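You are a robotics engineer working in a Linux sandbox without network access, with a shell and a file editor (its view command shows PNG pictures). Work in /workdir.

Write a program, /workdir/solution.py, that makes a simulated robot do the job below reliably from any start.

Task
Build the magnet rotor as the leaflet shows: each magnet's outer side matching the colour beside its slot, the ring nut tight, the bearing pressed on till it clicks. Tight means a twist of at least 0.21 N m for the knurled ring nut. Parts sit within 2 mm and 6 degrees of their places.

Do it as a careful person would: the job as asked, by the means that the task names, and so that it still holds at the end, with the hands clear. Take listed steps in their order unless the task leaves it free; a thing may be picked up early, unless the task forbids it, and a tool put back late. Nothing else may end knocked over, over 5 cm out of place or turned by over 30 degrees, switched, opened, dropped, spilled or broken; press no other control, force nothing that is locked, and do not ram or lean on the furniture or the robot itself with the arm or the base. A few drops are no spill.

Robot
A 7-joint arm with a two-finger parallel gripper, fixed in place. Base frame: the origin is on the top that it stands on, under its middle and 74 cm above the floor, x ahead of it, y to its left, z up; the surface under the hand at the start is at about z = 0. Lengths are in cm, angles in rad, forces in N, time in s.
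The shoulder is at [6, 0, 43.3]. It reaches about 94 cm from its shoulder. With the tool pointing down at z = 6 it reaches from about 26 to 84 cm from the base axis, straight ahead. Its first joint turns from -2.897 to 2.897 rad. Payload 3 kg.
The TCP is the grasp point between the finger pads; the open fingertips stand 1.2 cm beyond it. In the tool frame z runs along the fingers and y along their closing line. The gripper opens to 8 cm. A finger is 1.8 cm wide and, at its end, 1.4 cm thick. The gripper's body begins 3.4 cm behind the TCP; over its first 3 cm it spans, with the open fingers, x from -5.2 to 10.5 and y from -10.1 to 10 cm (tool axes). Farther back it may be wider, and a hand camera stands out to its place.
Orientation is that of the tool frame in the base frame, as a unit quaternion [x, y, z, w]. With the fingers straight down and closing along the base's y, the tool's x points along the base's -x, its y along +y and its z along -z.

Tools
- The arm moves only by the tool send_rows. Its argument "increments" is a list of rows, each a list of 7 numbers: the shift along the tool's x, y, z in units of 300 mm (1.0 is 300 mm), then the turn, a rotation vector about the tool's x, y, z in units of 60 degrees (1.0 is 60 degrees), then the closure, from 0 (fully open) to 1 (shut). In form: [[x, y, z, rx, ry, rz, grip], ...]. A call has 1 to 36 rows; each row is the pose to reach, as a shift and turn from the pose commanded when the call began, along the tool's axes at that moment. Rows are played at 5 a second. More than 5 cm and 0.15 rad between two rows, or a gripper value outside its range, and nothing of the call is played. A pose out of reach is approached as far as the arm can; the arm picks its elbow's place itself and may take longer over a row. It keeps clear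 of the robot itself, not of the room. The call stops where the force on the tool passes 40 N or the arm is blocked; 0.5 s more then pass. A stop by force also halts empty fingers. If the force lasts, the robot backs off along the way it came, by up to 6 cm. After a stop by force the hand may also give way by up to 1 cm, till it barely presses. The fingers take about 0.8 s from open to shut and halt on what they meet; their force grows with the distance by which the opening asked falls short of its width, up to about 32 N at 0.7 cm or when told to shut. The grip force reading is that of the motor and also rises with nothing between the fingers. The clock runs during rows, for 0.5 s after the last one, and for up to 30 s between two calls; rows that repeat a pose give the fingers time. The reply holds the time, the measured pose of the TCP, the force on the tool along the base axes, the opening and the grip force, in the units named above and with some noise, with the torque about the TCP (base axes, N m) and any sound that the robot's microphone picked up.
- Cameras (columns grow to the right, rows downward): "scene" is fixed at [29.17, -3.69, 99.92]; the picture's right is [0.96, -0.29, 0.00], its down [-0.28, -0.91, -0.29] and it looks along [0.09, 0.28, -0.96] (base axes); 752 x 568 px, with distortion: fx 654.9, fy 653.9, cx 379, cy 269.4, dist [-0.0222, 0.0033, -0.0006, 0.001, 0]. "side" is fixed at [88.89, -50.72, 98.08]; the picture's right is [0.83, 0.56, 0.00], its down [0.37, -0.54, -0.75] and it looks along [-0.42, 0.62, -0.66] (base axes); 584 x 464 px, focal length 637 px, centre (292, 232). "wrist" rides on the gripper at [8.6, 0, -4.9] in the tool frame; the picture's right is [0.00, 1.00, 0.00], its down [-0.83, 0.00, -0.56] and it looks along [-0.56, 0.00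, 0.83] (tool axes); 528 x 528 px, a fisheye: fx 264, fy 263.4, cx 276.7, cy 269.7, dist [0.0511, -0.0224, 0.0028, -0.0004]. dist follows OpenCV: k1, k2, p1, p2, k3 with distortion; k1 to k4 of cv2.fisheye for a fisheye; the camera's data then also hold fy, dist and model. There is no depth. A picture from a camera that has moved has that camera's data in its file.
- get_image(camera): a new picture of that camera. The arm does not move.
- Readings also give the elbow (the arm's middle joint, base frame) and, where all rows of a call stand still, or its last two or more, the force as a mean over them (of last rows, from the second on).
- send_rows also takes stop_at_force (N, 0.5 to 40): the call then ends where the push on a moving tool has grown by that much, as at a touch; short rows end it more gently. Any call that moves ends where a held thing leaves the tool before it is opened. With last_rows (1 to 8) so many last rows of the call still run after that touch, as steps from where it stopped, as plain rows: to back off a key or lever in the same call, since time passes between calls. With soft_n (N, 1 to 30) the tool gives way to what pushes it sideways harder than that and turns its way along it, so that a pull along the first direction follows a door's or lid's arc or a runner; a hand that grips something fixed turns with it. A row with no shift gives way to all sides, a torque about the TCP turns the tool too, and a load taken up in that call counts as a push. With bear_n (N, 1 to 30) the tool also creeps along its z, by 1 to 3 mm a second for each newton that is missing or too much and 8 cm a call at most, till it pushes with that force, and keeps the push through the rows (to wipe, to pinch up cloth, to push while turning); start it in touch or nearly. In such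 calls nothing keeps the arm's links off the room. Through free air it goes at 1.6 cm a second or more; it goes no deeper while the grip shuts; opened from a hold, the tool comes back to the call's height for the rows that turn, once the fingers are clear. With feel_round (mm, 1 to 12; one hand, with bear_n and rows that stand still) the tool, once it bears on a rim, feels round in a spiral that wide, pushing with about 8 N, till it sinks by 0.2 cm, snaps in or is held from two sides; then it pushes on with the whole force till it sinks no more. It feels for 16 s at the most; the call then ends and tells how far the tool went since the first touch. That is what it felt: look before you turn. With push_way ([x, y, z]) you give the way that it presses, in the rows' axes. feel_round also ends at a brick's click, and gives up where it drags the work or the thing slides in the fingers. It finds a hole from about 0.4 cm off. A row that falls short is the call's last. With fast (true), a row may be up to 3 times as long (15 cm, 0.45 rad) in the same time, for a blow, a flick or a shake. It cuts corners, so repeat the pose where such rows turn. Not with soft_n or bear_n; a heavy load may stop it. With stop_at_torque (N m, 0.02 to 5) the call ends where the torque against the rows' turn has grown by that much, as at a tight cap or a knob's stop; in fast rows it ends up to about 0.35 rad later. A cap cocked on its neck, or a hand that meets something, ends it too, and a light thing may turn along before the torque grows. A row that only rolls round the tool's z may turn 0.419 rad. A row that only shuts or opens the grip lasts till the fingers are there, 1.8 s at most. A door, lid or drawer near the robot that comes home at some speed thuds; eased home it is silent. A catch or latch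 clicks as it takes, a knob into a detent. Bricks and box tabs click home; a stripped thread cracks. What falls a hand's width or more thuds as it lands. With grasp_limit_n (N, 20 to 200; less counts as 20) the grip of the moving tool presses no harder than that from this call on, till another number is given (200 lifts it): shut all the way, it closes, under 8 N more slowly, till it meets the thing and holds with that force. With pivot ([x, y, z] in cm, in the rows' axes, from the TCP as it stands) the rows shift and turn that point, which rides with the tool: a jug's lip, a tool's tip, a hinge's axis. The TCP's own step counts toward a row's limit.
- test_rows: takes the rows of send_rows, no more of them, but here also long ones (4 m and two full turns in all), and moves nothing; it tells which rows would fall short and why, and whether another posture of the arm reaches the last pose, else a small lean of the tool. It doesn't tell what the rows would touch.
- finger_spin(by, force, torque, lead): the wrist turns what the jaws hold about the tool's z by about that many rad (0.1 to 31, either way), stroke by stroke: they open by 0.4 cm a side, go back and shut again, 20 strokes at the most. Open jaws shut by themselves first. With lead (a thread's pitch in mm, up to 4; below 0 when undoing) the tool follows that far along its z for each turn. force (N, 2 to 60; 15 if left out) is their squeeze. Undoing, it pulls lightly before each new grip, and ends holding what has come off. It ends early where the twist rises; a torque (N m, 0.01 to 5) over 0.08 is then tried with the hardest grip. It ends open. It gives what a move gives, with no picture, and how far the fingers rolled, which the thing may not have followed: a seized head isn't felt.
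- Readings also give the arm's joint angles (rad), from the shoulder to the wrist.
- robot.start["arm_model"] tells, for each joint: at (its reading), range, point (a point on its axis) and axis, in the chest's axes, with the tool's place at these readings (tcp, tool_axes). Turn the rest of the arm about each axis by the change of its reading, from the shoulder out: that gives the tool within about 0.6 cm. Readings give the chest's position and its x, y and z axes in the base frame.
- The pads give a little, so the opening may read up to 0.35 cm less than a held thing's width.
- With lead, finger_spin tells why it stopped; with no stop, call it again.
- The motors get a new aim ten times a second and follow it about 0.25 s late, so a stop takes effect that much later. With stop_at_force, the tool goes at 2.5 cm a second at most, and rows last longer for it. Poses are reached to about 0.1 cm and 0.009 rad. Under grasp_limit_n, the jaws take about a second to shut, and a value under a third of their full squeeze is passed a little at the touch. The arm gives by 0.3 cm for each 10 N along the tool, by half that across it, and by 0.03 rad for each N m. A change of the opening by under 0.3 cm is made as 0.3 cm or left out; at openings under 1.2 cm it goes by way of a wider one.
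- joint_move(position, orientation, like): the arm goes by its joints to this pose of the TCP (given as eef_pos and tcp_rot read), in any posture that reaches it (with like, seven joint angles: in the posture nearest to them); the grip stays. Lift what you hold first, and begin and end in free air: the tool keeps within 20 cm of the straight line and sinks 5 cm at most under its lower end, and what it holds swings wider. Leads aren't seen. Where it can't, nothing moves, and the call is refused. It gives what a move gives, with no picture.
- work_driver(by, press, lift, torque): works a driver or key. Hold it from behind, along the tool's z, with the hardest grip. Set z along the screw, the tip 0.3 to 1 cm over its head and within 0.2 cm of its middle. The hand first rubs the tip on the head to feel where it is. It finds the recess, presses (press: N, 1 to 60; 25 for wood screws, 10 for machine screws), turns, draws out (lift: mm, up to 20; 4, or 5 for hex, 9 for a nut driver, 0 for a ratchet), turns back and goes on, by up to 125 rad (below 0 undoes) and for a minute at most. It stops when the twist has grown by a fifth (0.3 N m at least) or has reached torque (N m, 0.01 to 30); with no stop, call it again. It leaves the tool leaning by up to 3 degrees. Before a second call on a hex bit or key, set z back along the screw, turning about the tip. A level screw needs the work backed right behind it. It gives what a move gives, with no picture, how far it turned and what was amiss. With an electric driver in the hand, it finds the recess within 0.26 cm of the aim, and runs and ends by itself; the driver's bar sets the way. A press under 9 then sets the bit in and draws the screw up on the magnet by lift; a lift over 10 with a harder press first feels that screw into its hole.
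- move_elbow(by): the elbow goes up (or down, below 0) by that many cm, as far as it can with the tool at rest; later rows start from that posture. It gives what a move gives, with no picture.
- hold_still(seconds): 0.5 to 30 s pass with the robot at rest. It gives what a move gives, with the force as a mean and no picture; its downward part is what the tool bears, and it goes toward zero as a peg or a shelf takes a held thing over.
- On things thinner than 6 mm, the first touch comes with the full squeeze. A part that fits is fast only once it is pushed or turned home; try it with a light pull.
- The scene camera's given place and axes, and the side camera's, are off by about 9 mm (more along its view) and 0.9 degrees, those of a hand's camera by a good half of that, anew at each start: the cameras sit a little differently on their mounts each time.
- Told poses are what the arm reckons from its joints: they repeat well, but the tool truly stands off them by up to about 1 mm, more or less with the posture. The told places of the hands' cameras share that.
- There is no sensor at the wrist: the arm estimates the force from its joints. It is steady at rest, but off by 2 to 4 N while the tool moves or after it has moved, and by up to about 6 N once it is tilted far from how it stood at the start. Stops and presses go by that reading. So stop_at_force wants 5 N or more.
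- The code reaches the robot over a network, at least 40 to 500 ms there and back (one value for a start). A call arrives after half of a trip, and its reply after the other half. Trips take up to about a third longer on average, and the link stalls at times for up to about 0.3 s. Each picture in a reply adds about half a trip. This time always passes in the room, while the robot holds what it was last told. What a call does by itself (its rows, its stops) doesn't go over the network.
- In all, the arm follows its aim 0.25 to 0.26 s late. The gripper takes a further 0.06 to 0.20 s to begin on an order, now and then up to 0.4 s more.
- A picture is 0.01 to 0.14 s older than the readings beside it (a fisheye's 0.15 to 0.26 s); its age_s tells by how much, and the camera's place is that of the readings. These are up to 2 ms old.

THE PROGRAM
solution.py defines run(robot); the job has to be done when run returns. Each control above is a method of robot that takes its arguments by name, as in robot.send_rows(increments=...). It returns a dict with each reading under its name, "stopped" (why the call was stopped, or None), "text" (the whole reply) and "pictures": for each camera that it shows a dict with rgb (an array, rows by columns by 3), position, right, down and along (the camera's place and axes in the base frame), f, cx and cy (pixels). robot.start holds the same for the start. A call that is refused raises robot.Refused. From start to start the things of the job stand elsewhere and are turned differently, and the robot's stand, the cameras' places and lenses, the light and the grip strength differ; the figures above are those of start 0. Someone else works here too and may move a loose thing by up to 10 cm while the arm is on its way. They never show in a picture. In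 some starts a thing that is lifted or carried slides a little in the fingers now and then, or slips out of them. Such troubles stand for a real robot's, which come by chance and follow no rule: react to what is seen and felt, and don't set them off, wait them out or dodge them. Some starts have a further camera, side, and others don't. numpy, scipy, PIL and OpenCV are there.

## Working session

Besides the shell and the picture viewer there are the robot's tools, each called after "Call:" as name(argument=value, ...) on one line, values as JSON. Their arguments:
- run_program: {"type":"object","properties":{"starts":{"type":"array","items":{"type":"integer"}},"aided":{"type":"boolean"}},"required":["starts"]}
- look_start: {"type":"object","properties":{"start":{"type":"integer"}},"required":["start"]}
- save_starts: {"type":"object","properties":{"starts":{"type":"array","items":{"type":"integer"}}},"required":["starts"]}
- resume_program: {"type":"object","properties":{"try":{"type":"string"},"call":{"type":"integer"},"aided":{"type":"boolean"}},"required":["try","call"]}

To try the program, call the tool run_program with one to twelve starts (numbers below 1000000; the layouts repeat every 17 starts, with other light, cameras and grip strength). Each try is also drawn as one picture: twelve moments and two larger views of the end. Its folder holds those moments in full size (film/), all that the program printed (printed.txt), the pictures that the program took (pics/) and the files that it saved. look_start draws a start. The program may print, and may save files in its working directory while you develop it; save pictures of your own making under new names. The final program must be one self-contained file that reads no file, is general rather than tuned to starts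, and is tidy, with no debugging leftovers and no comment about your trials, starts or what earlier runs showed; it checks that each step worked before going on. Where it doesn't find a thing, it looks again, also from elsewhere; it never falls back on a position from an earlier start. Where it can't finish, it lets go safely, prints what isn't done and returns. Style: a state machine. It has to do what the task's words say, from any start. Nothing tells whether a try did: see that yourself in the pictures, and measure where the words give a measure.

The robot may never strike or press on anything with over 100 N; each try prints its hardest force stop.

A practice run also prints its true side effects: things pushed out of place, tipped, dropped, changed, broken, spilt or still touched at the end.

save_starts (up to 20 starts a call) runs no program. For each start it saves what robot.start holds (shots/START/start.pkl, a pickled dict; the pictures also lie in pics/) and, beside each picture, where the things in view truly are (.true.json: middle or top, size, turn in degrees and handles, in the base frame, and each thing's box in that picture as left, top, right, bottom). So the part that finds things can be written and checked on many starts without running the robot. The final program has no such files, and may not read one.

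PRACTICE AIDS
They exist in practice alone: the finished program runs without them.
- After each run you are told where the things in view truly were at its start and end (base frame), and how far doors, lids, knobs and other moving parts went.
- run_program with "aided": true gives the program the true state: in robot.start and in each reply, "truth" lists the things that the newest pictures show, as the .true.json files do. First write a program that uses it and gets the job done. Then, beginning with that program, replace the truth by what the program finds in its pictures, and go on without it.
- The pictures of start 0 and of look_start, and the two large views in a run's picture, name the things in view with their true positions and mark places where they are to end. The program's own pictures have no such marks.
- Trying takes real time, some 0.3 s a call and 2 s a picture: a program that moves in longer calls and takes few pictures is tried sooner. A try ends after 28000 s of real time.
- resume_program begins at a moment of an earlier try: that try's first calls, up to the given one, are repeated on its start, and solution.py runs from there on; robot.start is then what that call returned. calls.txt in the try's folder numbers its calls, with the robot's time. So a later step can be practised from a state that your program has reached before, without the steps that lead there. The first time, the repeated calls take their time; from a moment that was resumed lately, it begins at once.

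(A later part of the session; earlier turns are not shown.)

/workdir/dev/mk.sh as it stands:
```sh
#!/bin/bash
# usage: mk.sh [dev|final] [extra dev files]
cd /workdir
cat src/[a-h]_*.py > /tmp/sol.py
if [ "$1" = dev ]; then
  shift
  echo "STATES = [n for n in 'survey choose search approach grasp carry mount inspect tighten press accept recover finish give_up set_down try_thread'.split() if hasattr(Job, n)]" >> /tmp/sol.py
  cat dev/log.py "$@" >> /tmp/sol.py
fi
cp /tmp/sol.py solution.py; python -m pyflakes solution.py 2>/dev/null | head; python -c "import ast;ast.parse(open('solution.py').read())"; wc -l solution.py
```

View /tmp/polar033.png

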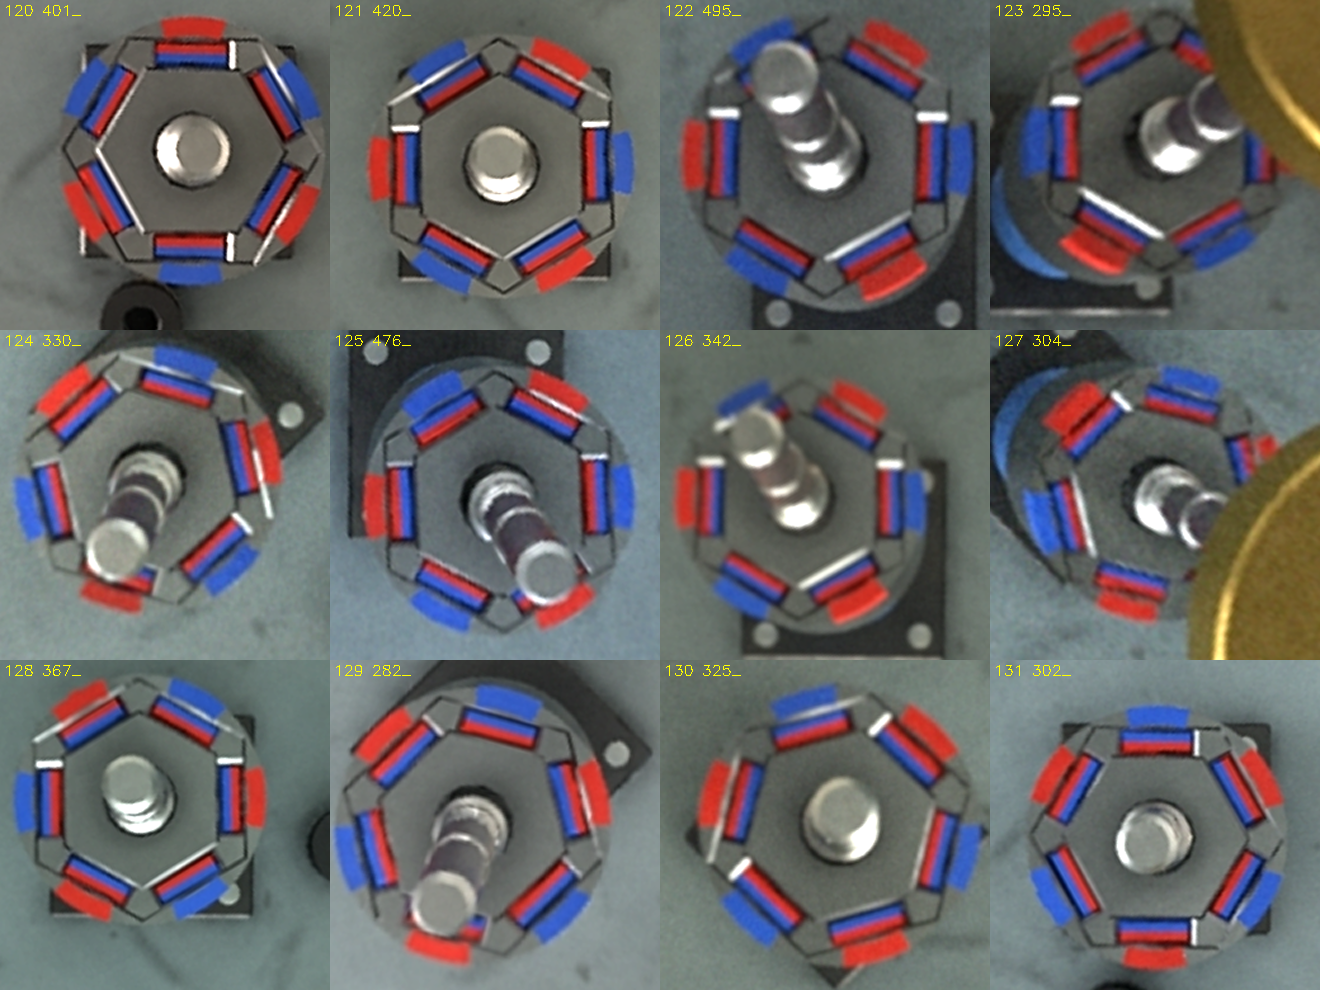

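```bash
cd /workdir && cat dev/log.py dev/show.sh && dev/mk.sh dev && cat src/c_arm.py
```

```text
# ================================================================ development logging (not part of the solution)
import pickle, sys, traceback
np.set_printoptions(precision=2, suppress=True, linewidth=200)
LOG = open('log.txt', 'w'); FULL = open('full.txt', 'w'); KNOWN = ('time', 'eef_pos', 'tcp_rot', 'ft_force', 'torque', 'finger_gap', 'grasp_force', 'joint angles', 'elbow', 'chest position', 'chest axes', 'text', 'pictures', 'truth', 'stopped'); SHOTS = []; CTX = {}
def say(*a): print(*a, file=LOG, flush=True)
def _true(kind, near):
    w = kind.name.split()[-1]
    c = [t for t in CTX.get('truth') or [] if t['name'].split()[-1] == w]
    return min(c, key=lambda t: np.linalg.norm(np.array(t['centre']) - near)) if c else None
def _err(thing):
    c = thing.pose.apply([0, 0, thing.kind.height / 2]); t = _true(thing.kind, c)
    if not t: return f'at {thing.pose.p} yaw {np.degrees(thing.pose.yaw):.0f}'
    return f"at {thing.pose.p} err {c - t['centre']} dyaw {np.degrees(wrap(thing.pose.yaw - np.radians(t['yaw']), thing.kind.period or 1e-9)):.0f} tilt {t.get('tilt')}/{np.degrees(np.arccos(thing.pose.R[2, 2].clip(-1, 1))):.0f}"
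class _Robot:
    def __init__(s, r): s.r = r; s.start = r.start; s.Refused = r.Refused; s.n = 0
    def __getattr__(s, name):
        def f(**k):
            s.n += 1
            try: r = getattr(s.r, name)(**k)
            except s.Refused as e: say(f'    #{s.n} {name} REFUSED {e}'); raise
            if name != 'get_image': print(s.n, name, f"t{r['time']:.1f}", r['eef_pos'], r['tcp_rot'], 'q', r['joint angles'], 'rows', len(k.get('increments', [])), np.round(np.array(k['increments'][-1][:3]) * 30, 2) if 'increments' in k else [np.round(k[a], 2) for a in ('position', 'like') if a in k], {a: b for a, b in r.items() if a not in KNOWN} if name != 'get_image' else '', file=FULL, flush=True)
            if name == 'get_image': CTX['truth'] = r.get('truth'); CTX['pic'] = r['pictures'].get('wrist')
            o = {a: b for a, b in k.items() if a not in ('increments', 'position', 'orientation', 'like', 'push_way', 'camera')}
            if o or r.get('stopped') or r.get('heard'):
                say(f"    #{s.n} t{r['time']:.0f} {name} {o} p {r['eef_pos']} F {r['ft_force']} gap {r['finger_gap']}", *[f'{a}: {str(r[a])[:150]}' for a in ('stopped', 'heard', 'fingers rolled') if r.get(a)])
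            return r
        return f
_look = Scout.look
def look(self):
    v = _look(self); j = CTX['job']
    SHOTS.append(dict(tag=f"{CTX['state']} {ORDER[min(j.done, 10)].name} {j.done}", pic=CTX['pic'], tool=tuple(self.arm.pose), gap=self.arm.gap, truth=CTX['truth'], mount=self.mount and tuple(self.mount), call=self.robot.n,
                      things=[(t.kind.name, tuple(t.pose)) for t in self.bench.things()], held=[(t.kind.name, tuple(t.pose)) for t in self.arm.held()]))
    say(f'  shot {len(SHOTS) - 1} call {self.robot.n}')
    for h in self.arm.held():
        c = h.pose.apply([0, 0, h.kind.height / 2]); t = _true(h.kind, c)
        if t: say('  INHAND', h.kind.name, 'true', self.arm.pose.inverse().apply(t['centre']), 'tilt', t.get('tilt'), 'model', self.arm.pose.inverse().apply(c), 'gap', self.arm.gap)
    return v
Scout.look = look
_refit = Scout.refit
def refit(self, thing, views, twists, others):
    r = _refit(self, thing, views, twists, others); seen, q = r if r[0] else fit(thing, views, twists, others)
    l = likeness(seen, views[-1:], others, unseen=1.0 - thing.stands)
    say(f'  refit {thing.kind.name} n{len(views)} q {q:.2f} like {l:.2f} moved {seen.centre - thing.centre} turned {np.linalg.norm(seen.pose.angle_to(thing.pose)):.2f}', _err(seen), '' if r[0] else 'REJECTED')
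    return r
Scout.refit = refit
_stray, _fallen, _sil = stray_places, fallen_part, silhouette_pose
def stray_places(part, views, middle, half, things):
    r = _stray(part, views, middle, half, things); t = _true(part, np.array(middle))
    say(f'  stray n{len(views)} half {half}', *r, 'true', t and (t['centre'], t.get('tilt'))); return r
def silhouette_pose(*a):
    r = _sil(*a); say(f'  silhouette {r[1]:.2f}'); return r
def fallen_part(part, views, place, things):
    r = _fallen(part, views, place, things)
    say('  fallen', r and (f'centre {r.centre} up {r.pose.R[2]} low {r.lowest:.2f} ' + _err(r))); return r
_rescue = Planner.rescue
def rescue(self, part):
    t0 = time.process_time(); p = _rescue(self, part)
    say('  rescue', p and f'cost {p.cost:.2f} w {p.width} gap {p.gap:.1f} lean {np.arcsin(-p.route.way[-1].R[2, 0]):.2f} at {p.route.way[-1].p} tilt {np.arccos(p.rest.pose.R[2, 2].clip(-1, 1)):.2f}', f'{time.process_time() - t0:.0f}s'); return p
Planner.rescue = rescue
_fb = Scout.follow_base
def follow_base(self, kind, views):
    a = self.bench.base_of(kind); _fb(self, kind, views); b = self.bench.base_of(kind); top = [0, 0, a.kind.height]
    if True: say(f'  base {a.kind.name} n{len(views)} top {b.pose.apply(top)} moved {b.pose.apply(top) - a.pose.apply(top)}', _err(b), 'KEPT' if a is b else '')
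Scout.follow_base = follow_base
_hr = Scout.height_on_rotor
def hr(self, part, views):
    h = _hr(self, part, views); say('  height', h, _err(part)); return h
Scout.height_on_rotor = hr
_sightings = sightings
def sightings(kind, views, *a):
    r = _sightings(kind, views, *a)
    say(f'  sightings {kind.name} n{len(views)}', [round(s, 2) for s, _ in r], _err(r[0][1]) if r else '')
    return r
_move = Arm.move
def move(self, goal, *a, **k):
    try: return _move(self, goal, *a, **k)
    except Trouble as e:
        say('  MOVE FAILED', e, 'goal', goal.p, f'yaw {np.degrees(goal.yaw):.0f} lean {-goal.R[2, 0]:.2f}', 'at', self.pose.p, 'off', np.linalg.norm(self.pose.angle_to(goal)).round(3), 'q', self.joints, '|'.join(f.name for f in traceback.extract_stack()[-6:-1]))
        if 'reach its' in str(e): say('   TEXT', self.reply['text'][:700].replace('\n', ' | '))
        raise
Arm.move = move
def _wrap(name):
    f = getattr(Job, name)
    def g(self):
        CTX['state'] = name; p = self.arm.pose
        say(f"[{name}] {ORDER[min(self.done, 10)].name} {self.done} t{self.arm.reply['time']:.0f} cpu{time.process_time():.0f} call {self.scout.robot.n} p {p.p} yaw {np.degrees(p.yaw):.0f} lean {-p.R[2, 0]:.2f} gap {self.arm.gap}")
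        try: return f(self)
        except Trouble as e: say('  TROUBLE', e); print(f'  ({self.done}) ', end=''); raise
    g.__name__ = name; setattr(Job, name, g)
for _n in STATES: _wrap(_n)
def run(robot):
    job = CTX['job'] = Job(_Robot(robot))
    try:
        if 'prepare' in globals(): prepare(job)
        job.run()
    except Exception: traceback.print_exc(file=sys.stdout)
    finally: pickle.dump(dict(shots=SHOTS, truth=CTX.get('truth'), start=robot.start.get('pictures'), model=robot.start['arm_model'], chest=robot.start['chest position']), open('shots.pkl', 'wb'))
    print('time', job.arm.reply['time'])
#!/bin/bash
# show.sh run from-pattern lines
f=$(ls -d /workdir/runs/$1 /workdir/runs/$1* 2>/dev/null|head -1)/log.txt
sed -n "/$2/,\$p" $f | grep -v "^\[choose\|^\[accept\|^\[recover" | sed -e "s/stopped: stopped in row/STOP/; s/: the force on the tool changed.*/ force/; s/send_rows //; s/{'stop_at_force': 8}/touch/; s/; the commanded.*//; s/ cpu[0-9]*//; s/dyaw -\?0 tilt 0\/0//; s/  */ /g" | awk '/^ shot/{printf "s%s",$2; next} {print}' | cut -c1-170 | head -${3:-60}
2090 solution.py


# ---------------------------------------------------------------- the arm

class Kinematics:
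    """The arm's joints, from the model that the robot gives."""

    FAMILIES = ([0.0, 0.5, 0.0, 2.3, 0.0, 0.4, 0.0],  # elbow up, to the left, to the right
                [1.3, 1.0, -1.0, 2.5, 1.7, 0.8, -1.1],
                [-1.3, 1.0, 1.0, 2.5, -1.7, 0.8, 1.1])

    def __init__(self, start):
        model, chest = start["arm_model"], np.array(start["chest position"])
        self.zero = np.array(model["at"])
        self.low, self.high = np.array(model["range"]).T + [[0.04], [-0.04]]
        self.low[5] = max(self.low[5], -0.3)  # beyond this the hand comes too near the forearm
        self.middle = (self.low + self.high) / 2
        self.points = np.array(model["point"]) + chest
        self.axes = np.array(model["axis"]) / np.linalg.norm(model["axis"], axis=1)[:, None]
        self.tool = Pose(np.array(model["tcp"]) + chest, np.array(model["tool_axes"]).T)
        self.skew = np.array([np.cross(np.eye(3), axis) for axis in self.axes])
        self.shoulder = self.points[0]

    def forward(self, joints):
        """The tool's pose, and a point on each joint's axis and its direction."""
        angle = (joints - self.zero)[:, None, None]
        turns = np.eye(3) + np.sin(angle) * self.skew + (1 - np.cos(angle)) * (self.skew @ self.skew)
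        R, shift, points, axes = np.eye(3), np.zeros(3), np.empty((7, 3)), np.empty((7, 3))
        for k in range(7):
            points[k], axes[k] = R @ self.points[k] + shift, R @ self.axes[k]
            R = R @ turns[k]
            shift = points[k] - R @ self.points[k]
        return Pose(shift, R) * self.tool, points, axes

    def solve(self, pose, joints):
        """Joint angles near the given ones that reach the pose, or None."""
        for _ in range(30):
            tool, points, axes = self.forward(joints)
            error = np.r_[(pose.p - tool.p) / 30, tool.angle_to(pose)]
            if np.abs(error).max() < 5e-4:
                return joints
            jacobian = np.r_[np.cross(axes, tool.p - points).T / 30, axes.T]
            free = np.ones(7)
            for _ in range(2):
                step = free * (jacobian.T @ np.linalg.solve((jacobian * free) @ jacobian.T + 1e-4 * np.eye(6), error))
                free = free * ~(((joints <= self.low) & (step < 0)) | ((joints >= self.high) & (step > 0)))
            joints = np.clip(joints + step * 0.4 / max(np.abs(step).max(), 0.4), self.low, self.high)
        return None

    def follow(self, poses, joints):
        """The joint angles along a way, or None where it can't be followed."""
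        track = []
        for pose in poses:
            before, joints = joints, self.solve(pose, joints)
            if joints is None or (track and np.abs(joints - before).max() > 0.5):
                return None
            track.append(joints)
        return np.array(track)

    def seeds(self, pose):
        """A first guess of the joint angles for each family of postures."""
        side, middle = bearing_of(pose.p - self.shoulder), self.middle[6]
        for family in self.FAMILIES:
            joints = np.array(family)
            joints[0] += side
            joints[6] = middle + wrap(joints[6] + side + np.pi - pose.yaw - middle)
            yield np.clip(joints, self.low, self.high)

    def roomy(self, first, last, share, height):
        """An elbow-up posture with the tool well out and at this height, at a share of the way between two others."""
        sides = [bearing_of(self.forward(joints)[0].p - self.shoulder) for joints in (first, last)]
        side, joints = np.interp(share, [0, 1], sides), np.array(self.FAMILIES[0])
        joints[0], joints[6] = side, np.interp(share, [0, 1], [first[6], last[6]])
        place = self.shoulder * [1, 1, 0] + 48 * heading(side) + height * UP
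        solved = self.solve(tool_pose(place, self.forward(joints)[0].yaw), joints)
        return joints if solved is None else solved

    def legs(self, first, last):
        """Postures, a short way apart, that keep the tool level and at its height from one posture to another."""
        count = int((np.abs(last - first) / [1.2, 1, 1, 1, 1, 1, 2.5]).max()) + 1
        heights = np.linspace(*(self.forward(joints)[0].p[2] for joints in (first, last)), count + 1)
        legs = []
        for between, height in zip(np.linspace(first, last, count + 1)[1:-1], heights[1:]):
            tool = self.forward(between)[0]
            level = self.solve(tool_pose(tool.at_height(height).p, tool.yaw), between)
            legs.append(between if level is None else level)
        return legs + [last]

    def strain(self, track):
        """Grows as the joints come near their ends."""
        room = np.minimum(track - self.low, self.high - track).min(axis=0)
        wanted = np.array([0.3, 0.15, 0.3, 0.12, 0.3, 0.2, 0.35])
        return float((np.maximum(1 - room / wanted, 0) ** 2).sum())

    def link_clearance(self, joints, obstacles):
        """The least distance between the forearm and the obstacles."""
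        _, points, _ = self.forward(joints)
        spine = np.linspace(points[3], points[4], 8)
        high = obstacles[obstacles[:, 2] > spine[:, 2].min() - 12]
        return float(np.linalg.norm(high[:, None] - spine, axis=2).min()) - 7.5 if len(high) else 10.0


HIGH, LOW = 32.0, 17.0  # travel heights: above the leaflet, and above the parts
ROUGHLY, ANYHOW = 10, np.inf  # slack for poses that are only passed, and for those that the arm may fall short of

Route = namedtuple("Route", "way joints cost")  # poses from the travel height down, and the joints at the first


class Arm:
    """Moves the hand and keeps track of the pose that was commanded last."""

    def __init__(self, robot):
        self.robot, self.reply = robot, robot.start
        self.kinematics = Kinematics(robot.start)
        self.aim = self.pose
        self.gap_asked = min(8.0, self.gap)
        self.load = self.width = None  # what the hand holds, placed in the tool frame, and how wide that is
        self.travel_height = HIGH
        self.way_out = []
        self.entry = self.joints  # the planned posture at the top of the last route
        self.dead_ends = []  # the entries of routes on which the arm fell short
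        self.cramped = False
        self.sounds = []

    @property
    def pose(self):
        return Pose(np.array(self.reply["eef_pos"], float), Rotation.from_quat(self.reply["tcp_rot"]).as_matrix())

    @property
    def joints(self):
        return np.array(self.reply["joint angles"], float)

    @property
    def gap(self):
        return self.reply["finger_gap"]

    def call(self, control, **arguments):
        """Works one of the robot's controls; gives why it was stopped, or None."""
        try:
            self.reply = getattr(self.robot, control)(**arguments)
        except self.robot.Refused as refusal:
            raise Trouble(f"{control} was refused: {refusal}") from None
        if self.reply.get("heard"):
            self.sounds.append(str(self.reply["heard"]))
        self.aim = self.pose
        return self.reply["stopped"]

    def is_at(self, goal, slack=1):
        return max(np.linalg.norm(self.pose.p - goal.p), 10 * np.linalg.norm(self.pose.angle_to(goal))) < 0.2 * slack

    def send(self, poses, gap=None, **options):
        """Plays these poses as rows; gives why the call was stopped, or None."""
        self.gap_asked = self.gap_asked if gap is None else gap
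        closure = float(np.clip(1 - self.gap_asked / 8, 0, 1))
        rows = [[*map(float, self.aim.R.T @ (pose.p - self.aim.p) / 30),
                 *map(float, self.aim.R.T @ self.aim.angle_to(pose) / (TAU / 6)), closure] for pose in poses]
        stopped = self.call("send_rows", increments=rows, **options)
        if not stopped and "bear_n" not in options and self.is_at(poses[-1]):
            self.aim = poses[-1]
        return stopped

    def steps(self, goal, step, turn_step=0.13):
        count = int(np.ceil(max(np.linalg.norm(goal.p - self.aim.p) / step,
                                np.linalg.norm(self.aim.angle_to(goal)) / turn_step, 1)))
        return [self.aim.toward(goal, k / count) for k in range(1, count + 1)]

    def move(self, goal, step=3.0, gap=None, rest=0, slack=1):
        """A straight move through free air; where the arm can't get there, slack times the usual error will do."""
        for _ in range(4):
            stopped = self.send((self.steps(goal, step) + [goal] * rest)[:36], gap)
            if stopped:
                raise Trouble(f"the arm was stopped: {stopped}")
            if self.is_at(goal):
                return
        if not self.is_at(goal, slack):
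            self.cramped = True
            self.dead_ends.append(self.entry)
            raise Trouble("the arm can't reach its aim")

    def reach(self, goal, slack=ROUGHLY):
        """Comes to rest at a pose, unless the tool is there."""
        if not self.is_at(goal):
            self.move(goal, rest=1, slack=slack)

    def place_exactly(self, goal, step=1.5, within=0.03):
        """Moves, then takes out what error is left."""
        self.move(goal, step, rest=1)
        for _ in range(4):
            if flat_distance(self.pose.p, goal.p) < within and abs(self.pose.p[2] - goal.p[2]) < 2 * within:
                break
            self.aim = self.aim.toward(self.pose, 0.5)
            self.move(goal, rest=1)

    def touch(self, goal, force, step=0.25):
        """Moves slowly until something is met; tells whether it was."""
        for _ in range(4):
            rows = self.steps(goal, step)
            if self.send(rows[:36], stop_at_force=force):
                return True
            if len(rows) <= 36:
                break
        return False

    def bear_down(self, force, poses=None, **options):
        """Pushes straight down with this force, at rest or through these poses."""
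        return self.send(poses or [self.aim] * 6, bear_n=force, push_way=(-self.aim.R[2]).tolist(), **options)

    def set_gap(self, gap):
        self.send([self.aim] * 3, gap)

    def grips(self, width):
        """Tells whether the fingers stand as they do on a thing of this width."""
        return -0.4 < self.gap - width < 0.2

    def take(self, load, grip, width):
        """Notes that the fingers hold a part, as planned for a grip; they have drawn it to their middle."""
        pose = self.pose.inverse() * grip * load.pose
        self.load, self.width = load.at(pose.moved((load.centre - load.at(pose).centre) * [0, 1, 0])), width

    def held(self):
        """What the hand holds, as a list of things in the base frame."""
        return [self.load.at(self.pose * self.load.pose)] if self.load else []

    @staticmethod
    def room(poses, gap, obstacles, load=None):
        """The least distance between the obstacles and the hand, with a load, at these poses."""
        things = [hand(pose, gap) for pose in poses] + [load.at(pose * load.pose) for pose in poses if load]
        return min(thing.clearance(obstacles) for thing in things)

    def route(self, poses, gap, obstacles, load=None):
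        """Plans the way from the travel height down through these poses; None if there is none."""
        kinematics, best = self.kinematics, None
        outward = heading(bearing_of(poses[0].p - kinematics.shoulder))
        for shift in (0.0, 5.0, 10.0, -5.0):
            gate = poses[0].at_height(max(self.travel_height, poses[0].p[2])).moved(shift * outward)
            if shift and self.room(along([gate, poses[0]]), gap, obstacles, load) < 1.0:
                continue
            way_up = along([*poses[::-1], gate, gate.raised(3)], 3.0)
            for family, seed in enumerate(kinematics.seeds(poses[-1])):
                track = kinematics.follow(way_up, seed)
                if track is None or kinematics.link_clearance(track[0], obstacles) < 1.0:
                    continue
                cost = kinematics.strain(track) + 0.25 * (family > 0) + 0.02 * abs(shift)
                cost += 0.5 * sum(np.abs(track[-1] - entry).max() < 0.2 for entry in self.dead_ends)
                if best is None or cost < best.cost:
                    best = Route([gate, *poses], track[-1], cost)
                if best.cost < 0.2:
                    return best
        return best

    def leave(self):
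        """Goes straight up, then back out the way that it came in, without turning."""
        while self.way_out:
            place = self.way_out[0].p
            if place[2] > self.aim.p[2] + 0.5:
                far = flat_distance(place, self.aim.p) > 4.0
                self.move(Pose(place, self.aim.R) if far else self.aim.at_height(place[2]), slack=ANYHOW)
            self.way_out.pop(0)

    def loosen(self, obstacles):
        """Gives a cramped arm more play: up, toward a middling reach, and the last joint toward its middle."""
        kinematics, here = self.kinematics, self.aim
        reach = here.p - kinematics.shoulder
        outward = np.clip(50 - np.hypot(*reach[:2]), -6, 6) * heading(bearing_of(reach))
        twist = np.clip(kinematics.middle[6] - self.joints[6], -0.6, 0.6) * kinematics.forward(self.joints)[2][6]
        above = here.at_height(max(here.p[2], self.travel_height + 4))
        for goal in (above.moved(outward).turned(twist), above.moved(outward), above.turned(twist), above):
            if self.room(along([here, goal])[1:], self.gap, obstacles, self.load) > 1.0:
                return self.move(goal, slack=ANYHOW)

    def is_free(self, legs, obstacles):
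        """Tells whether the hand, its load and the forearm keep well clear from each posture to the next."""
        track = np.vstack([np.linspace(a, b, 9)[1:] for a, b in zip(legs, legs[1:])])[:-1]
        poses = [self.kinematics.forward(joints)[0] for joints in track]
        return (min(pose.p[2] for pose in poses) > self.travel_height - 2.5
                and self.room(poses, 8.0, obstacles, self.load) > 2.0
                and min(self.kinematics.link_clearance(joints, obstacles) for joints in track) > 2.0)

    def transfers(self, route):
        """Lists of postures from over the tool to over a route: the lowest and the most direct first."""
        kinematics = self.kinematics
        ways = product((0, 3, 7, 12, 17, 23), (1, 2) if self.cramped else (0, 1, 2))
        for lift, stops in sorted(ways, key=lambda way: way[0] + 8 * way[1]):
            height, first = self.travel_height + lift, self.joints
            if self.aim.p[2] < height - 1.0:
                first = kinematics.solve(self.aim.at_height(height), first)
            last = kinematics.solve(route.way[0].at_height(max(route.way[0].p[2], height)), route.joints)
            if first is not None and last is not None:
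                shares = np.linspace(0, 1, stops) if stops > 1 else [0.5] * stops
                postures = [first, *(kinematics.roomy(first, last, share, height + 6) for share in shares), last]
                yield [first] + [leg for a, b in zip(postures, postures[1:]) for leg in kinematics.legs(a, b)]

    def travel(self, route, obstacles, gap=None):
        """Goes by the joints to the top of a route."""
        self.leave()
        if self.cramped:
            self.loosen(obstacles)
        gate, self.entry = route.way[0], route.joints
        legs = next((legs for legs in self.transfers(route) if self.is_free(legs, obstacles)), None)
        self.cramped = legs is None
        if self.cramped:
            self.dead_ends.append(self.entry)
            raise Trouble("no free way for the arm")
        poses = [self.kinematics.forward(joints)[0] for joints in legs]
        if poses[0].p[2] > self.aim.p[2] + 1.0:
            self.move(poses[0], slack=ROUGHLY)
        for pose, joints in zip(poses[1:], legs[1:]):
            self.swing_to(pose, joints)
        self.way_out = [route.way[1], gate] if flat_distance(gate.p, route.way[1].p) > 1 else [gate]
        if not self.is_at(gate) or gap not in (None, self.gap_asked):
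            self.move(gate, gap=gap, rest=1, slack=ROUGHLY)

    def swing_to(self, goal, joints):
        try:
            stopped = self.call("joint_move", position=goal.p.tolist(), like=joints.tolist(),
                                orientation=Rotation.from_matrix(goal.R).as_quat().tolist())
        except Trouble:
            return self.move(goal, step=1.5, slack=ROUGHLY)
        if stopped:
            raise Trouble(f"the arm was stopped: {stopped}")
        if self.is_at(goal):
            self.aim = goal
```

Call:
run_program(starts=[120,121,122,125], aided=true)

```text
start 120: the program ran to its end; ended at 1330 s after 689 calls; force stops 0; side effects: none; picture: runs/034_start120/film.png
truly, at the start (base frame, cm): rotor shaft middle [30.4, -12.0, 5.5], turned -73.0 degrees; balancing plate middle [30.2, 0.0, 0.4], turned 58.0 degrees; slotted rotor core middle [26.6, -22.0, 1.5], turned -85.0 degrees; rotor magnet middle [21.0, -50.0, 1.9], turned -90.0 degrees; rotor magnet middle [21.0, -53.2, 1.9], turned 90.0 degrees; rotor magnet middle [21.0, -56.4, 1.9], turned 90.0 degrees; rotor magnet middle [21.0, -59.6, 1.9], turned -90.0 degrees; rotor magnet middle [21.0, -62.8, 1.9], turned 90.0 degrees; rotor magnet middle [21.0, -66.0, 1.9], turned -90.0 degrees; knurled ring nut middle [22.5, -40.7, 0.6], turned 147.0 degrees; rotor bearing middle [38.9, -58.8, 0.4], turned 3.0 degrees
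truly, at the end (base frame, cm): rotor shaft middle [24.0, -35.0, 6.7], turned -91.0 degrees; balancing plate middle [24.0, -35.0, 8.6], turned -3.0 degrees; slotted rotor core middle [24.0, -35.0, 6.7], turned -153.0 degrees; rotor magnet middle [22.3, -33.9, 6.7], turned -33.0 degrees; rotor magnet middle [22.1, -36.0, 6.7], turned -153.0 degrees; rotor magnet middle [24.1, -32.9, 6.7], turned 87.0 degrees; rotor magnet middle [25.9, -34.1, 6.7], turned -155.0 degrees; rotor magnet middle [23.9, -37.1, 6.7], turned 87.0 degrees; rotor magnet middle [25.7, -36.2, 6.7], turned -33.0 degrees; knurled ring nut middle [24.0, -35.0, 9.6], turned 145.0 degrees; rotor bearing middle [24.0, -35.0, 11.0], turned 4.0 degrees; leaflet middle [55.8, -36.9, 13.3], turned -84.0 degrees
  (0) mount: the shaft does not go on
  (0) mount: the shaft does not go on
  (5) inspect: the magnet does not show on the rotor
  (7) approach: the magnet is not where it was
The rotor is built.
time 1330.1

start 121: the program ran to its end; ended at 838 s after 419 calls; force stops 0; side effects: none; picture: runs/034_start121/film.png
truly, at the start (base frame, cm): rotor shaft middle [22.2, 31.3, 5.5], turned -141.0 degrees; balancing plate middle [9.6, 37.1, 0.4], turned 99.0 degrees; slotted rotor core middle [55.8, 20.9, 1.5], turned 26.0 degrees; rotor magnet middle [55.0, 31.0, 1.9], turned 0.0 degrees; rotor magnet middle [58.2, 31.0, 1.9], turned -180.0 degrees; rotor magnet middle [61.4, 31.0, 1.9], turned -180.0 degrees; rotor magnet middle [64.6, 31.0, 1.9], turned 0.0 degrees; rotor magnet middle [67.8, 31.0, 1.9], turned -180.0 degrees; rotor magnet middle [71.0, 31.0, 1.9], turned 0.0 degrees; knurled ring nut middle [56.9, 41.2, 0.6], turned -167.0 degrees; rotor bearing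 middle [63.2, 42.8, 0.4], turned -151.0 degrees
truly, at the end (base frame, cm): rotor shaft middle [40.0, 34.0, 6.7], turned -179.0 degrees; balancing plate middle [40.0, 34.0, 8.6], turned 43.0 degrees; slotted rotor core middle [40.0, 34.0, 6.7], turned 64.0 degrees; rotor magnet middle [38.8, 35.8, 6.7], turned -56.0 degrees; rotor magnet middle [41.1, 32.3, 6.7], turned -56.0 degrees; rotor magnet middle [37.9, 33.9, 6.7], turned -176.0 degrees; rotor magnet middle [40.9, 35.9, 6.7], turned 64.0 degrees; rotor magnet middle [42.1, 34.2, 6.7], turned -176.0 degrees; rotor magnet middle [39.1, 32.1, 6.7], turned 64.0 degrees; knurled ring nut middle [40.0, 34.0, 9.6], turned -166.0 degrees; rotor bearing middle [40.0, 34.0, 11.0], turned 180.0 degrees; leaflet middle [49.5, 59.8, 13.3], turned 3.0 degrees
  (1) approach: the core is not where it was
The rotor is built.
time 838.4

start 122: the program ran to its end; ended at 1786 s after 1051 calls; force stops 0; side effects: none; picture: runs/034_start122/film.png
truly, at the start (base frame, cm): rotor shaft middle [20.9, 32.6, 5.5], turned 102.0 degrees; balancing plate middle [33.3, 8.1, 0.4], turned 128.0 degrees; slotted rotor core middle [58.0, 14.7, 1.5], turned -69.0 degrees; rotor magnet middle [65.0, 21.0, 1.9], turned 0.0 degrees; rotor magnet middle [68.2, 21.0, 1.9], turned -180.0 degrees; rotor magnet middle [71.4, 21.0, 1.9], turned -180.0 degrees; rotor magnet middle [74.6, 21.0, 1.9], turned 0.0 degrees; rotor magnet middle [77.8, 21.0, 1.9], turned -180.0 degrees; rotor magnet middle [81.0, 21.0, 1.9], turned 0.0 degrees; knurled ring nut middle [60.7, 38.1, 0.6], turned 93.0 degrees; rotor bearing middle [71.8, 28.7, 0.4], turned 67.0 degrees; leaflet middle [55.2, 56.1, 13.3], turned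 5.0 degrees
truly, at the end (base frame, cm): rotor shaft middle [50.0, 24.0, 6.7], turned 180.0 degrees; balancing plate middle [50.0, 24.0, 8.6], turned 129.0 degrees; slotted rotor core middle [50.0, 24.0, 6.7], turned -58.0 degrees; rotor magnet middle [51.0, 25.8, 6.7], turned 62.0 degrees; rotor magnet middle [48.9, 25.8, 6.7], turned -59.0 degrees; rotor magnet middle [51.1, 22.2, 6.7], turned -58.0 degrees; rotor magnet middle [48.0, 24.0, 6.7], turned -178.0 degrees; rotor magnet middle [52.1, 24.1, 6.7], turned -178.0 degrees; rotor magnet middle [49.0, 22.2, 6.7], turned 62.0 degrees; knurled ring nut middle [50.0, 24.0, 9.6], turned 63.0 degrees; rotor bearing middle [50.0, 24.0, 11.0], turned 68.0 degrees; leaflet middle [55.2, 56.1, 13.3], turned 5.0 degrees
  (0) carry: the arm was stopped: stopped in row 2: the held thing left the tool; the commanded pose is now the measured one
  (3) inspect: the magnet does not show on the rotor
  (3) inspect: the magnet does not show on the rotor
  (7) carry: the arm was stopped: the held thing left the tool; the commanded pose is now the measured one
  (10) mount: the bearing does not go on
  (10) carry: the bearing is not in the fingers as it was taken
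  (10) carry: the bearing is not in the fingers as it was taken
The rotor is built.
time 1785.9

start 125: the program ran to its end; ended at 791 s after 386 calls; force stops 0; side effects: none; picture: runs/034_start125/film.png
truly, at the start (base frame, cm): rotor shaft middle [35.8, 43.3, 5.5], turned -173.0 degrees; balancing plate middle [27.5, 33.1, 0.4], turned 134.0 degrees; slotted rotor core middle [29.1, 20.4, 1.5], turned 173.0 degrees; rotor magnet middle [55.0, 31.0, 1.9], turned 0.0 degrees; rotor magnet middle [58.2, 31.0, 1.9], turned -180.0 degrees; rotor magnet middle [61.4, 31.0, 1.9], turned -180.0 degrees; rotor magnet middle [64.6, 31.0, 1.9], turned 0.0 degrees; rotor magnet middle [67.8, 31.0, 1.9], turned -180.0 degrees; rotor magnet middle [71.0, 31.0, 1.9], turned 0.0 degrees; knurled ring nut middle [45.7, 45.3, 0.6], turned -27.0 degrees; rotor bearing middle [59.1, 50.8, 0.4], turned -60.0 degrees; leaflet middle [31.3, 60.9, 13.3], turned 5.0 degrees
truly, at the end (base frame, cm): rotor shaft middle [40.0, 34.0, 6.7], turned -179.0 degrees; balancing plate middle [40.0, 34.0, 8.6], turned 106.0 degrees; slotted rotor core middle [40.0, 34.0, 6.7], turned -177.0 degrees; rotor magnet middle [38.9, 35.8, 6.7], turned -57.0 degrees; rotor magnet middle [41.1, 32.2, 6.7], turned -57.0 degrees; rotor magnet middle [37.9, 33.9, 6.7], turned -177.0 degrees; rotor magnet middle [40.9, 35.9, 6.7], turned 63.0 degrees; rotor magnet middle [42.1, 34.1, 6.7], turned -177.0 degrees; rotor magnet middle [39.1, 32.1, 6.7], turned 63.0 degrees; knurled ring nut middle [40.0, 34.0, 9.6], turned -103.0 degrees; rotor bearing middle [40.0, 34.0, 11.0], turned -118.0 degrees; leaflet middle [31.3, 60.9, 13.3], turned 5.0 degrees
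The rotor is built.
time 790.5
```

```bash
cd /workdir && cp /tmp/final_033.py solution.py && dev/show.sh 034_start120 '^\[carry\] rotor shaft\|^\[carry\] shaft' 75
```

```text
[carry] shaft 0 t119 call 39 p [ 30.39 -12.03 12.44] yaw 150 lean -0.34 gap 0.99
s11 INHAND shaft true [-1.57 -0.03 4.61] tilt 2 model [-1.66 0. 4.65] gap 0.99
 refit shaft n1 q 0.47 like 0.91 moved [ 0. -0. -0.11] turned 0.00 at [ 23.98 -35.03 6.49] err [ 0.05 0.05 -0.18] dyaw 0 tilt 2/0 
 refit shaft n1 q 0.59 like 0.93 moved [-0.17 -0.07 0.16] turned 0.04 at [ 23.64 -35.2 6.76] err [-0.12 -0.01 0.09] dyaw 0 tilt 2/2 
s12 INHAND shaft true [-1.58 -0. 4.57] tilt 2 model [-1.44 0.02 4.56] gap 0.99
 refit shaft n1 q 0.60 like 0.93 moved [ 0.02 -0.03 -0.1 ] turned 0.00 at [ 23.63 -35.19 4.53] err [-0.1 -0.08 -0.05] dyaw -0 tilt 2/2 
 refit shaft n1 q 0.60 like 0.93 moved [ 0.02 -0.02 -0.11] turned 0.00 at [ 23.65 -35.17 4.52] err [-0.1 -0.06 -0.05] dyaw 0 tilt 2/2 
 base fixture n1 top [ 24.02 -35.11 3. ] moved [ 0.06 -0.1 0. ] at [ 24.02 -35.11 0. ] yaw 89 
[mount] shaft 0 t128 call 45 p [ 23.96 -34.92 14.83] yaw -150 lean -0.34 gap 0.99
 #47 t132 touch p [24.05, -35.05, 13.39] F [0.6, -0.8, -2.5] gap 0.99 STOP 4 force
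 #48 t135 {'bear_n': 6} p [24.03, -35.1, 13.38] F [0.6, -0.4, 3.4] gap 0.99
 #49 t137 {'bear_n': 6} p [24.1, -35.11, 13.35] F [1.4, -1.3, 5.8] gap 0.99
 #50 t140 {'bear_n': 6} p [24.08, -35.04, 13.35] F [0.7, -0.4, 3.7] gap 0.99
 #51 t142 {'bear_n': 6} p [24.1, -35.07, 13.34] F [0.7, -0.7, 3.0] gap 1.01
 #52 t145 {'bear_n': 6} p [23.96, -35.2, 13.34] F [1.8, -0.7, 4.6] gap 1.04
 #53 t147 {'bear_n': 6} p [24.05, -35.09, 13.33] F [0.9, -1.6, 3.7] gap 1.04
 #54 t150 {'bear_n': 6} p [24.1, -35.16, 13.32] F [0.1, -0.5, 2.1] gap 1.04
 #55 t152 {'bear_n': 6} p [23.98, -35.15, 13.33] F [0.8, -1.0, 4.9] gap 1.04
 #56 t154 {'bear_n': 6} p [24.02, -35.13, 13.33] F [1.3, -1.1, 3.4] gap 1.04
 #57 t157 {'bear_n': 6} p [24.02, -35.2, 13.33] F [0.9, -1.0, 2.7] gap 1.04
 #58 t160 {'bear_n': 6} p [24.02, -35.14, 13.32] F [0.6, -1.2, 2.6] gap 1.04
 #59 t162 {'bear_n': 6} p [23.98, -35.16, 13.31] F [0.6, -0.2, 6.0] gap 1.04
 #60 t164 {'bear_n': 6} p [23.94, -35.16, 13.31] F [0.7, 0.8, 2.6] gap 1.04
 #61 t166 {'bear_n': 6} p [23.95, -35.17, 13.31] F [0.6, 0.3, 3.0] gap 1.04
 #62 t168 {'bear_n': 10} p [23.95, -35.24, 13.31] F [0.3, 0.5, 8.0] gap 1.04
 TROUBLE the shaft does not go on
[carry] shaft 0 t170 call 64 p [ 23.89 -35.26 16.95] yaw 3 lean -0.31 gap 1.04
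s13 INHAND shaft true [-1.52 -0.12 4.54] tilt 0 model [-1.47 -0.02 4.66] gap 1.04
 refit shaft n1 q 0.61 like 0.92 moved [ 0.01 -0.02 0.09] turned 0.00 at [ 24. -35.06 6.76] err [-0.11 0.04 -0.01] 
 refit shaft n1 q 0.61 like 0.92 moved [-0. -0.02 0.09] turned 0.00 at [ 23.98 -35.07 6.77] err [-0.12 0.03 -0. ] 
s14 INHAND shaft true [-1.49 0.07 4.51] tilt 0 model [-1.45 -0.04 4.57] gap 1.04
 refit shaft n1 q 0.61 like 0.92 moved [-0.06 0.11 0.02] turned 0.00 at [ 23.95 -35.01 4.55] err [-0.06 -0.02 -0.02] 
 refit shaft n1 q 0.60 like 0.93 moved [-0.06 0.11 0.03] turned 0.00 at [ 23.95 -35.01 4.55] err [-0.06 -0.01 -0.02] 
 base fixture n1 top [ 23.99 -35.05 3. ] moved [-0.03 0.05 0. ] at [ 23.99 -35.05 0. ] yaw 89 
[mount] shaft 0 t178 call 69 p [ 24. -35.06 14.75] yaw -151 lean -0.31 gap 1.04
 #71 t182 touch p [24.0, -35.17, 13.29] F [0.4, -1.0, -1.1] gap 1.04 STOP 4 force
 #72 t185 {'bear_n': 6} p [24.14, -35.22, 13.29] F [-0.4, -0.5, 6.5] gap 1.04
 #73 t187 {'bear_n': 6} p [24.04, -35.25, 13.3] F [0.3, -0.9, 5.0] gap 1.04
 #74 t190 {'bear_n': 6} p [23.97, -35.13, 13.24] F [2.1, -0.9, 4.1] gap 1.04
 #75 t192 {'bear_n': 6} p [24.04, -35.23, 13.27] F [-0.2, -0.9, 3.5] gap 1.04
 #76 t195 {'bear_n': 6} p [23.9, -35.24, 13.26] F [0.8, -2.5, 2.9] gap 1.04
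 #77 t197 {'bear_n': 6} p [23.95, -35.16, 13.25] F [0.0, -1.0, 4.3] gap 1.04
 #78 t200 {'bear_n': 6} p [23.88, -35.16, 13.24] F [1.9, -1.5, 3.1] gap 1.04
 #79 t202 {'bear_n': 6} p [23.88, -35.18, 13.24] F [2.1, -2.8, 3.9] gap 1.04
 #80 t204 {'bear_n': 6} p [23.95, -35.11, 13.23] F [-0.6, -2.2, 2.9] gap 1.04
 #81 t207 {'bear_n': 6} p [23.94, -35.1, 13.23] F [0.9, -0.3, 3.8] gap 1.04
 #82 t210 {'bear_n': 6} p [23.93, -35.12, 13.22] F [0.5, -0.1, 7.1] gap 1.04
 #83 t212 {'bear_n': 6} p [23.95, -35.01, 13.21] F [0.2, -1.5, 3.4] gap 1.04
 #84 t214 {'bear_n': 6} p [23.94, -35.04, 13.21] F [0.4, -0.8, 3.4] gap 1.04
 #85 t216 {'bear_n': 6} p [23.95, -35.07, 13.2] F [0.4, -1.0, 3.9] gap 1.04
 #86 t218 {'bear_n': 10} p [23.94, -35.09, 13.19] F [0.3, 0.0, 9.0] gap 1.04
 TROUBLE the shaft does not go on
[carry] shaft 0 t220 call 88 p [ 23.94 -35.15 17.01] yaw 3 lean -0.31 gap 1.04
s15 INHAND shaft true [-1.5 -0.01 4.4 ] tilt 0 model [-1.44 0.08 4.55] gap 1.04
 refit shaft n1 q 0.60 like 0.92 moved [ 0.02 -0.04 0.07] turned 0.00 at [ 24.01 -35.1 6.82] err [-0.12 -0. -0.05] 
 refit shaft n1 q 0.60 like 0.92 moved [ 0.01 -0.04 0.08] turned 0.00 at [ 24. -35.11 6.83] err [-0.12 -0.01 -0.04] 
s16 INHAND shaft true [-1.48 0.08 4.46] tilt 1 model [-1.42 0.04 4.48] gap 1.04
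 refit shaft n1 q 0.57 like 0.92 moved [-0.01 0.01 -0.03] turned 0.00 at [ 24.06 -35.03 4.54] err [-0.05 -0.05 -0.03] dyaw 0 tilt 1/0 
 refit shaft n1 q 0.56 like 0.92 moved [-0.02 0. -0.02] turned 0.00 at [ 24.02 -35.05 4.55] err [-0.06 -0.06 -0.02] dyaw 0 tilt 1/0 
 base fixture n1 top [ 23.98 -35.06 3. ] moved [-0. -0.01 0. ] at [ 23.98 -35.06 0. ] yaw 89 
[mount] shaft 0 t228 call 93 p [ 24.1 -35.08 14.7 ] yaw -151 lean -0.31 gap 1.04
 #99 t236 touch p [24.04, -34.99, 13.22] F [-0.2, -0.7, -1.8] gap 1.04 STOP 4 force
 #100 t239 {'bear_n': 6} p [24.15, -35.09, 13.16] F [-0.3, -0.5, 5.3] gap 1.04
 #101 t241 {'bear_n': 6} p [24.06, -35.1, 13.13] F [1.1, -0.9, 6.6] gap 1.04
 #102 t244 {'bear_n': 6} p [24.03, -34.98, 13.1] F [0.5, 0.0, 5.6] gap 1.04
 #103 t246 {'bear_n': 6} p [24.02, -35.12, 13.06] F [-0.2, -0.1, 3.5] gap 1.04
 #104 t249 {'bear_n': 6} p [23.98, -35.02, 12.75] F [0.7, -1.8, -1.2] gap 1.04
 #105 t251 {'bear_n': 6} p [24.0, -34.91, 11.88] F [1.4, -1.4, -0.9] gap 1.04
 #106 t253 {'bear_n': 6} p [24.0, -34.98, 11.36] F [0.2, -0.2, 3.9] gap 1.04
[inspect] shaft 0 t255 call 107 p [ 23.99 -34.96 11.39] yaw 123 lean -0.31 gap 1.74
s17s18 base fixture n2 top [ 24. -34.97 3. ] moved [0.01 0.1 0. ] at [ 24. -34.97 0. ] yaw 90 
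 refit shaft n2 q 0.76 like 0.98 moved [-0.07 0.05 0.01] turned 0.00 at [ 23.92 -35.01 1.21] err [-0.08 -0.01 -0.06] 
 refit shaft n2 q 0.76 like 0.98 moved [-0.07 0.05 -0.59] turned 0.00 at [ 23.92 -35.01 1.21] err [-0.08 -0.01 -0.06] 
 refit shaft n2 q 0.50 like 0.98 moved [-0.12 0.12 -0.43] turned 0.00 at [ 23.87 -34.94 1.97] err [-0.13 0.06 0.7 ] 
 height 1.2106722564561099 at [ 23.98 -35.06 1.2 ] err [-0.02 -0.06 -0.07] 
```

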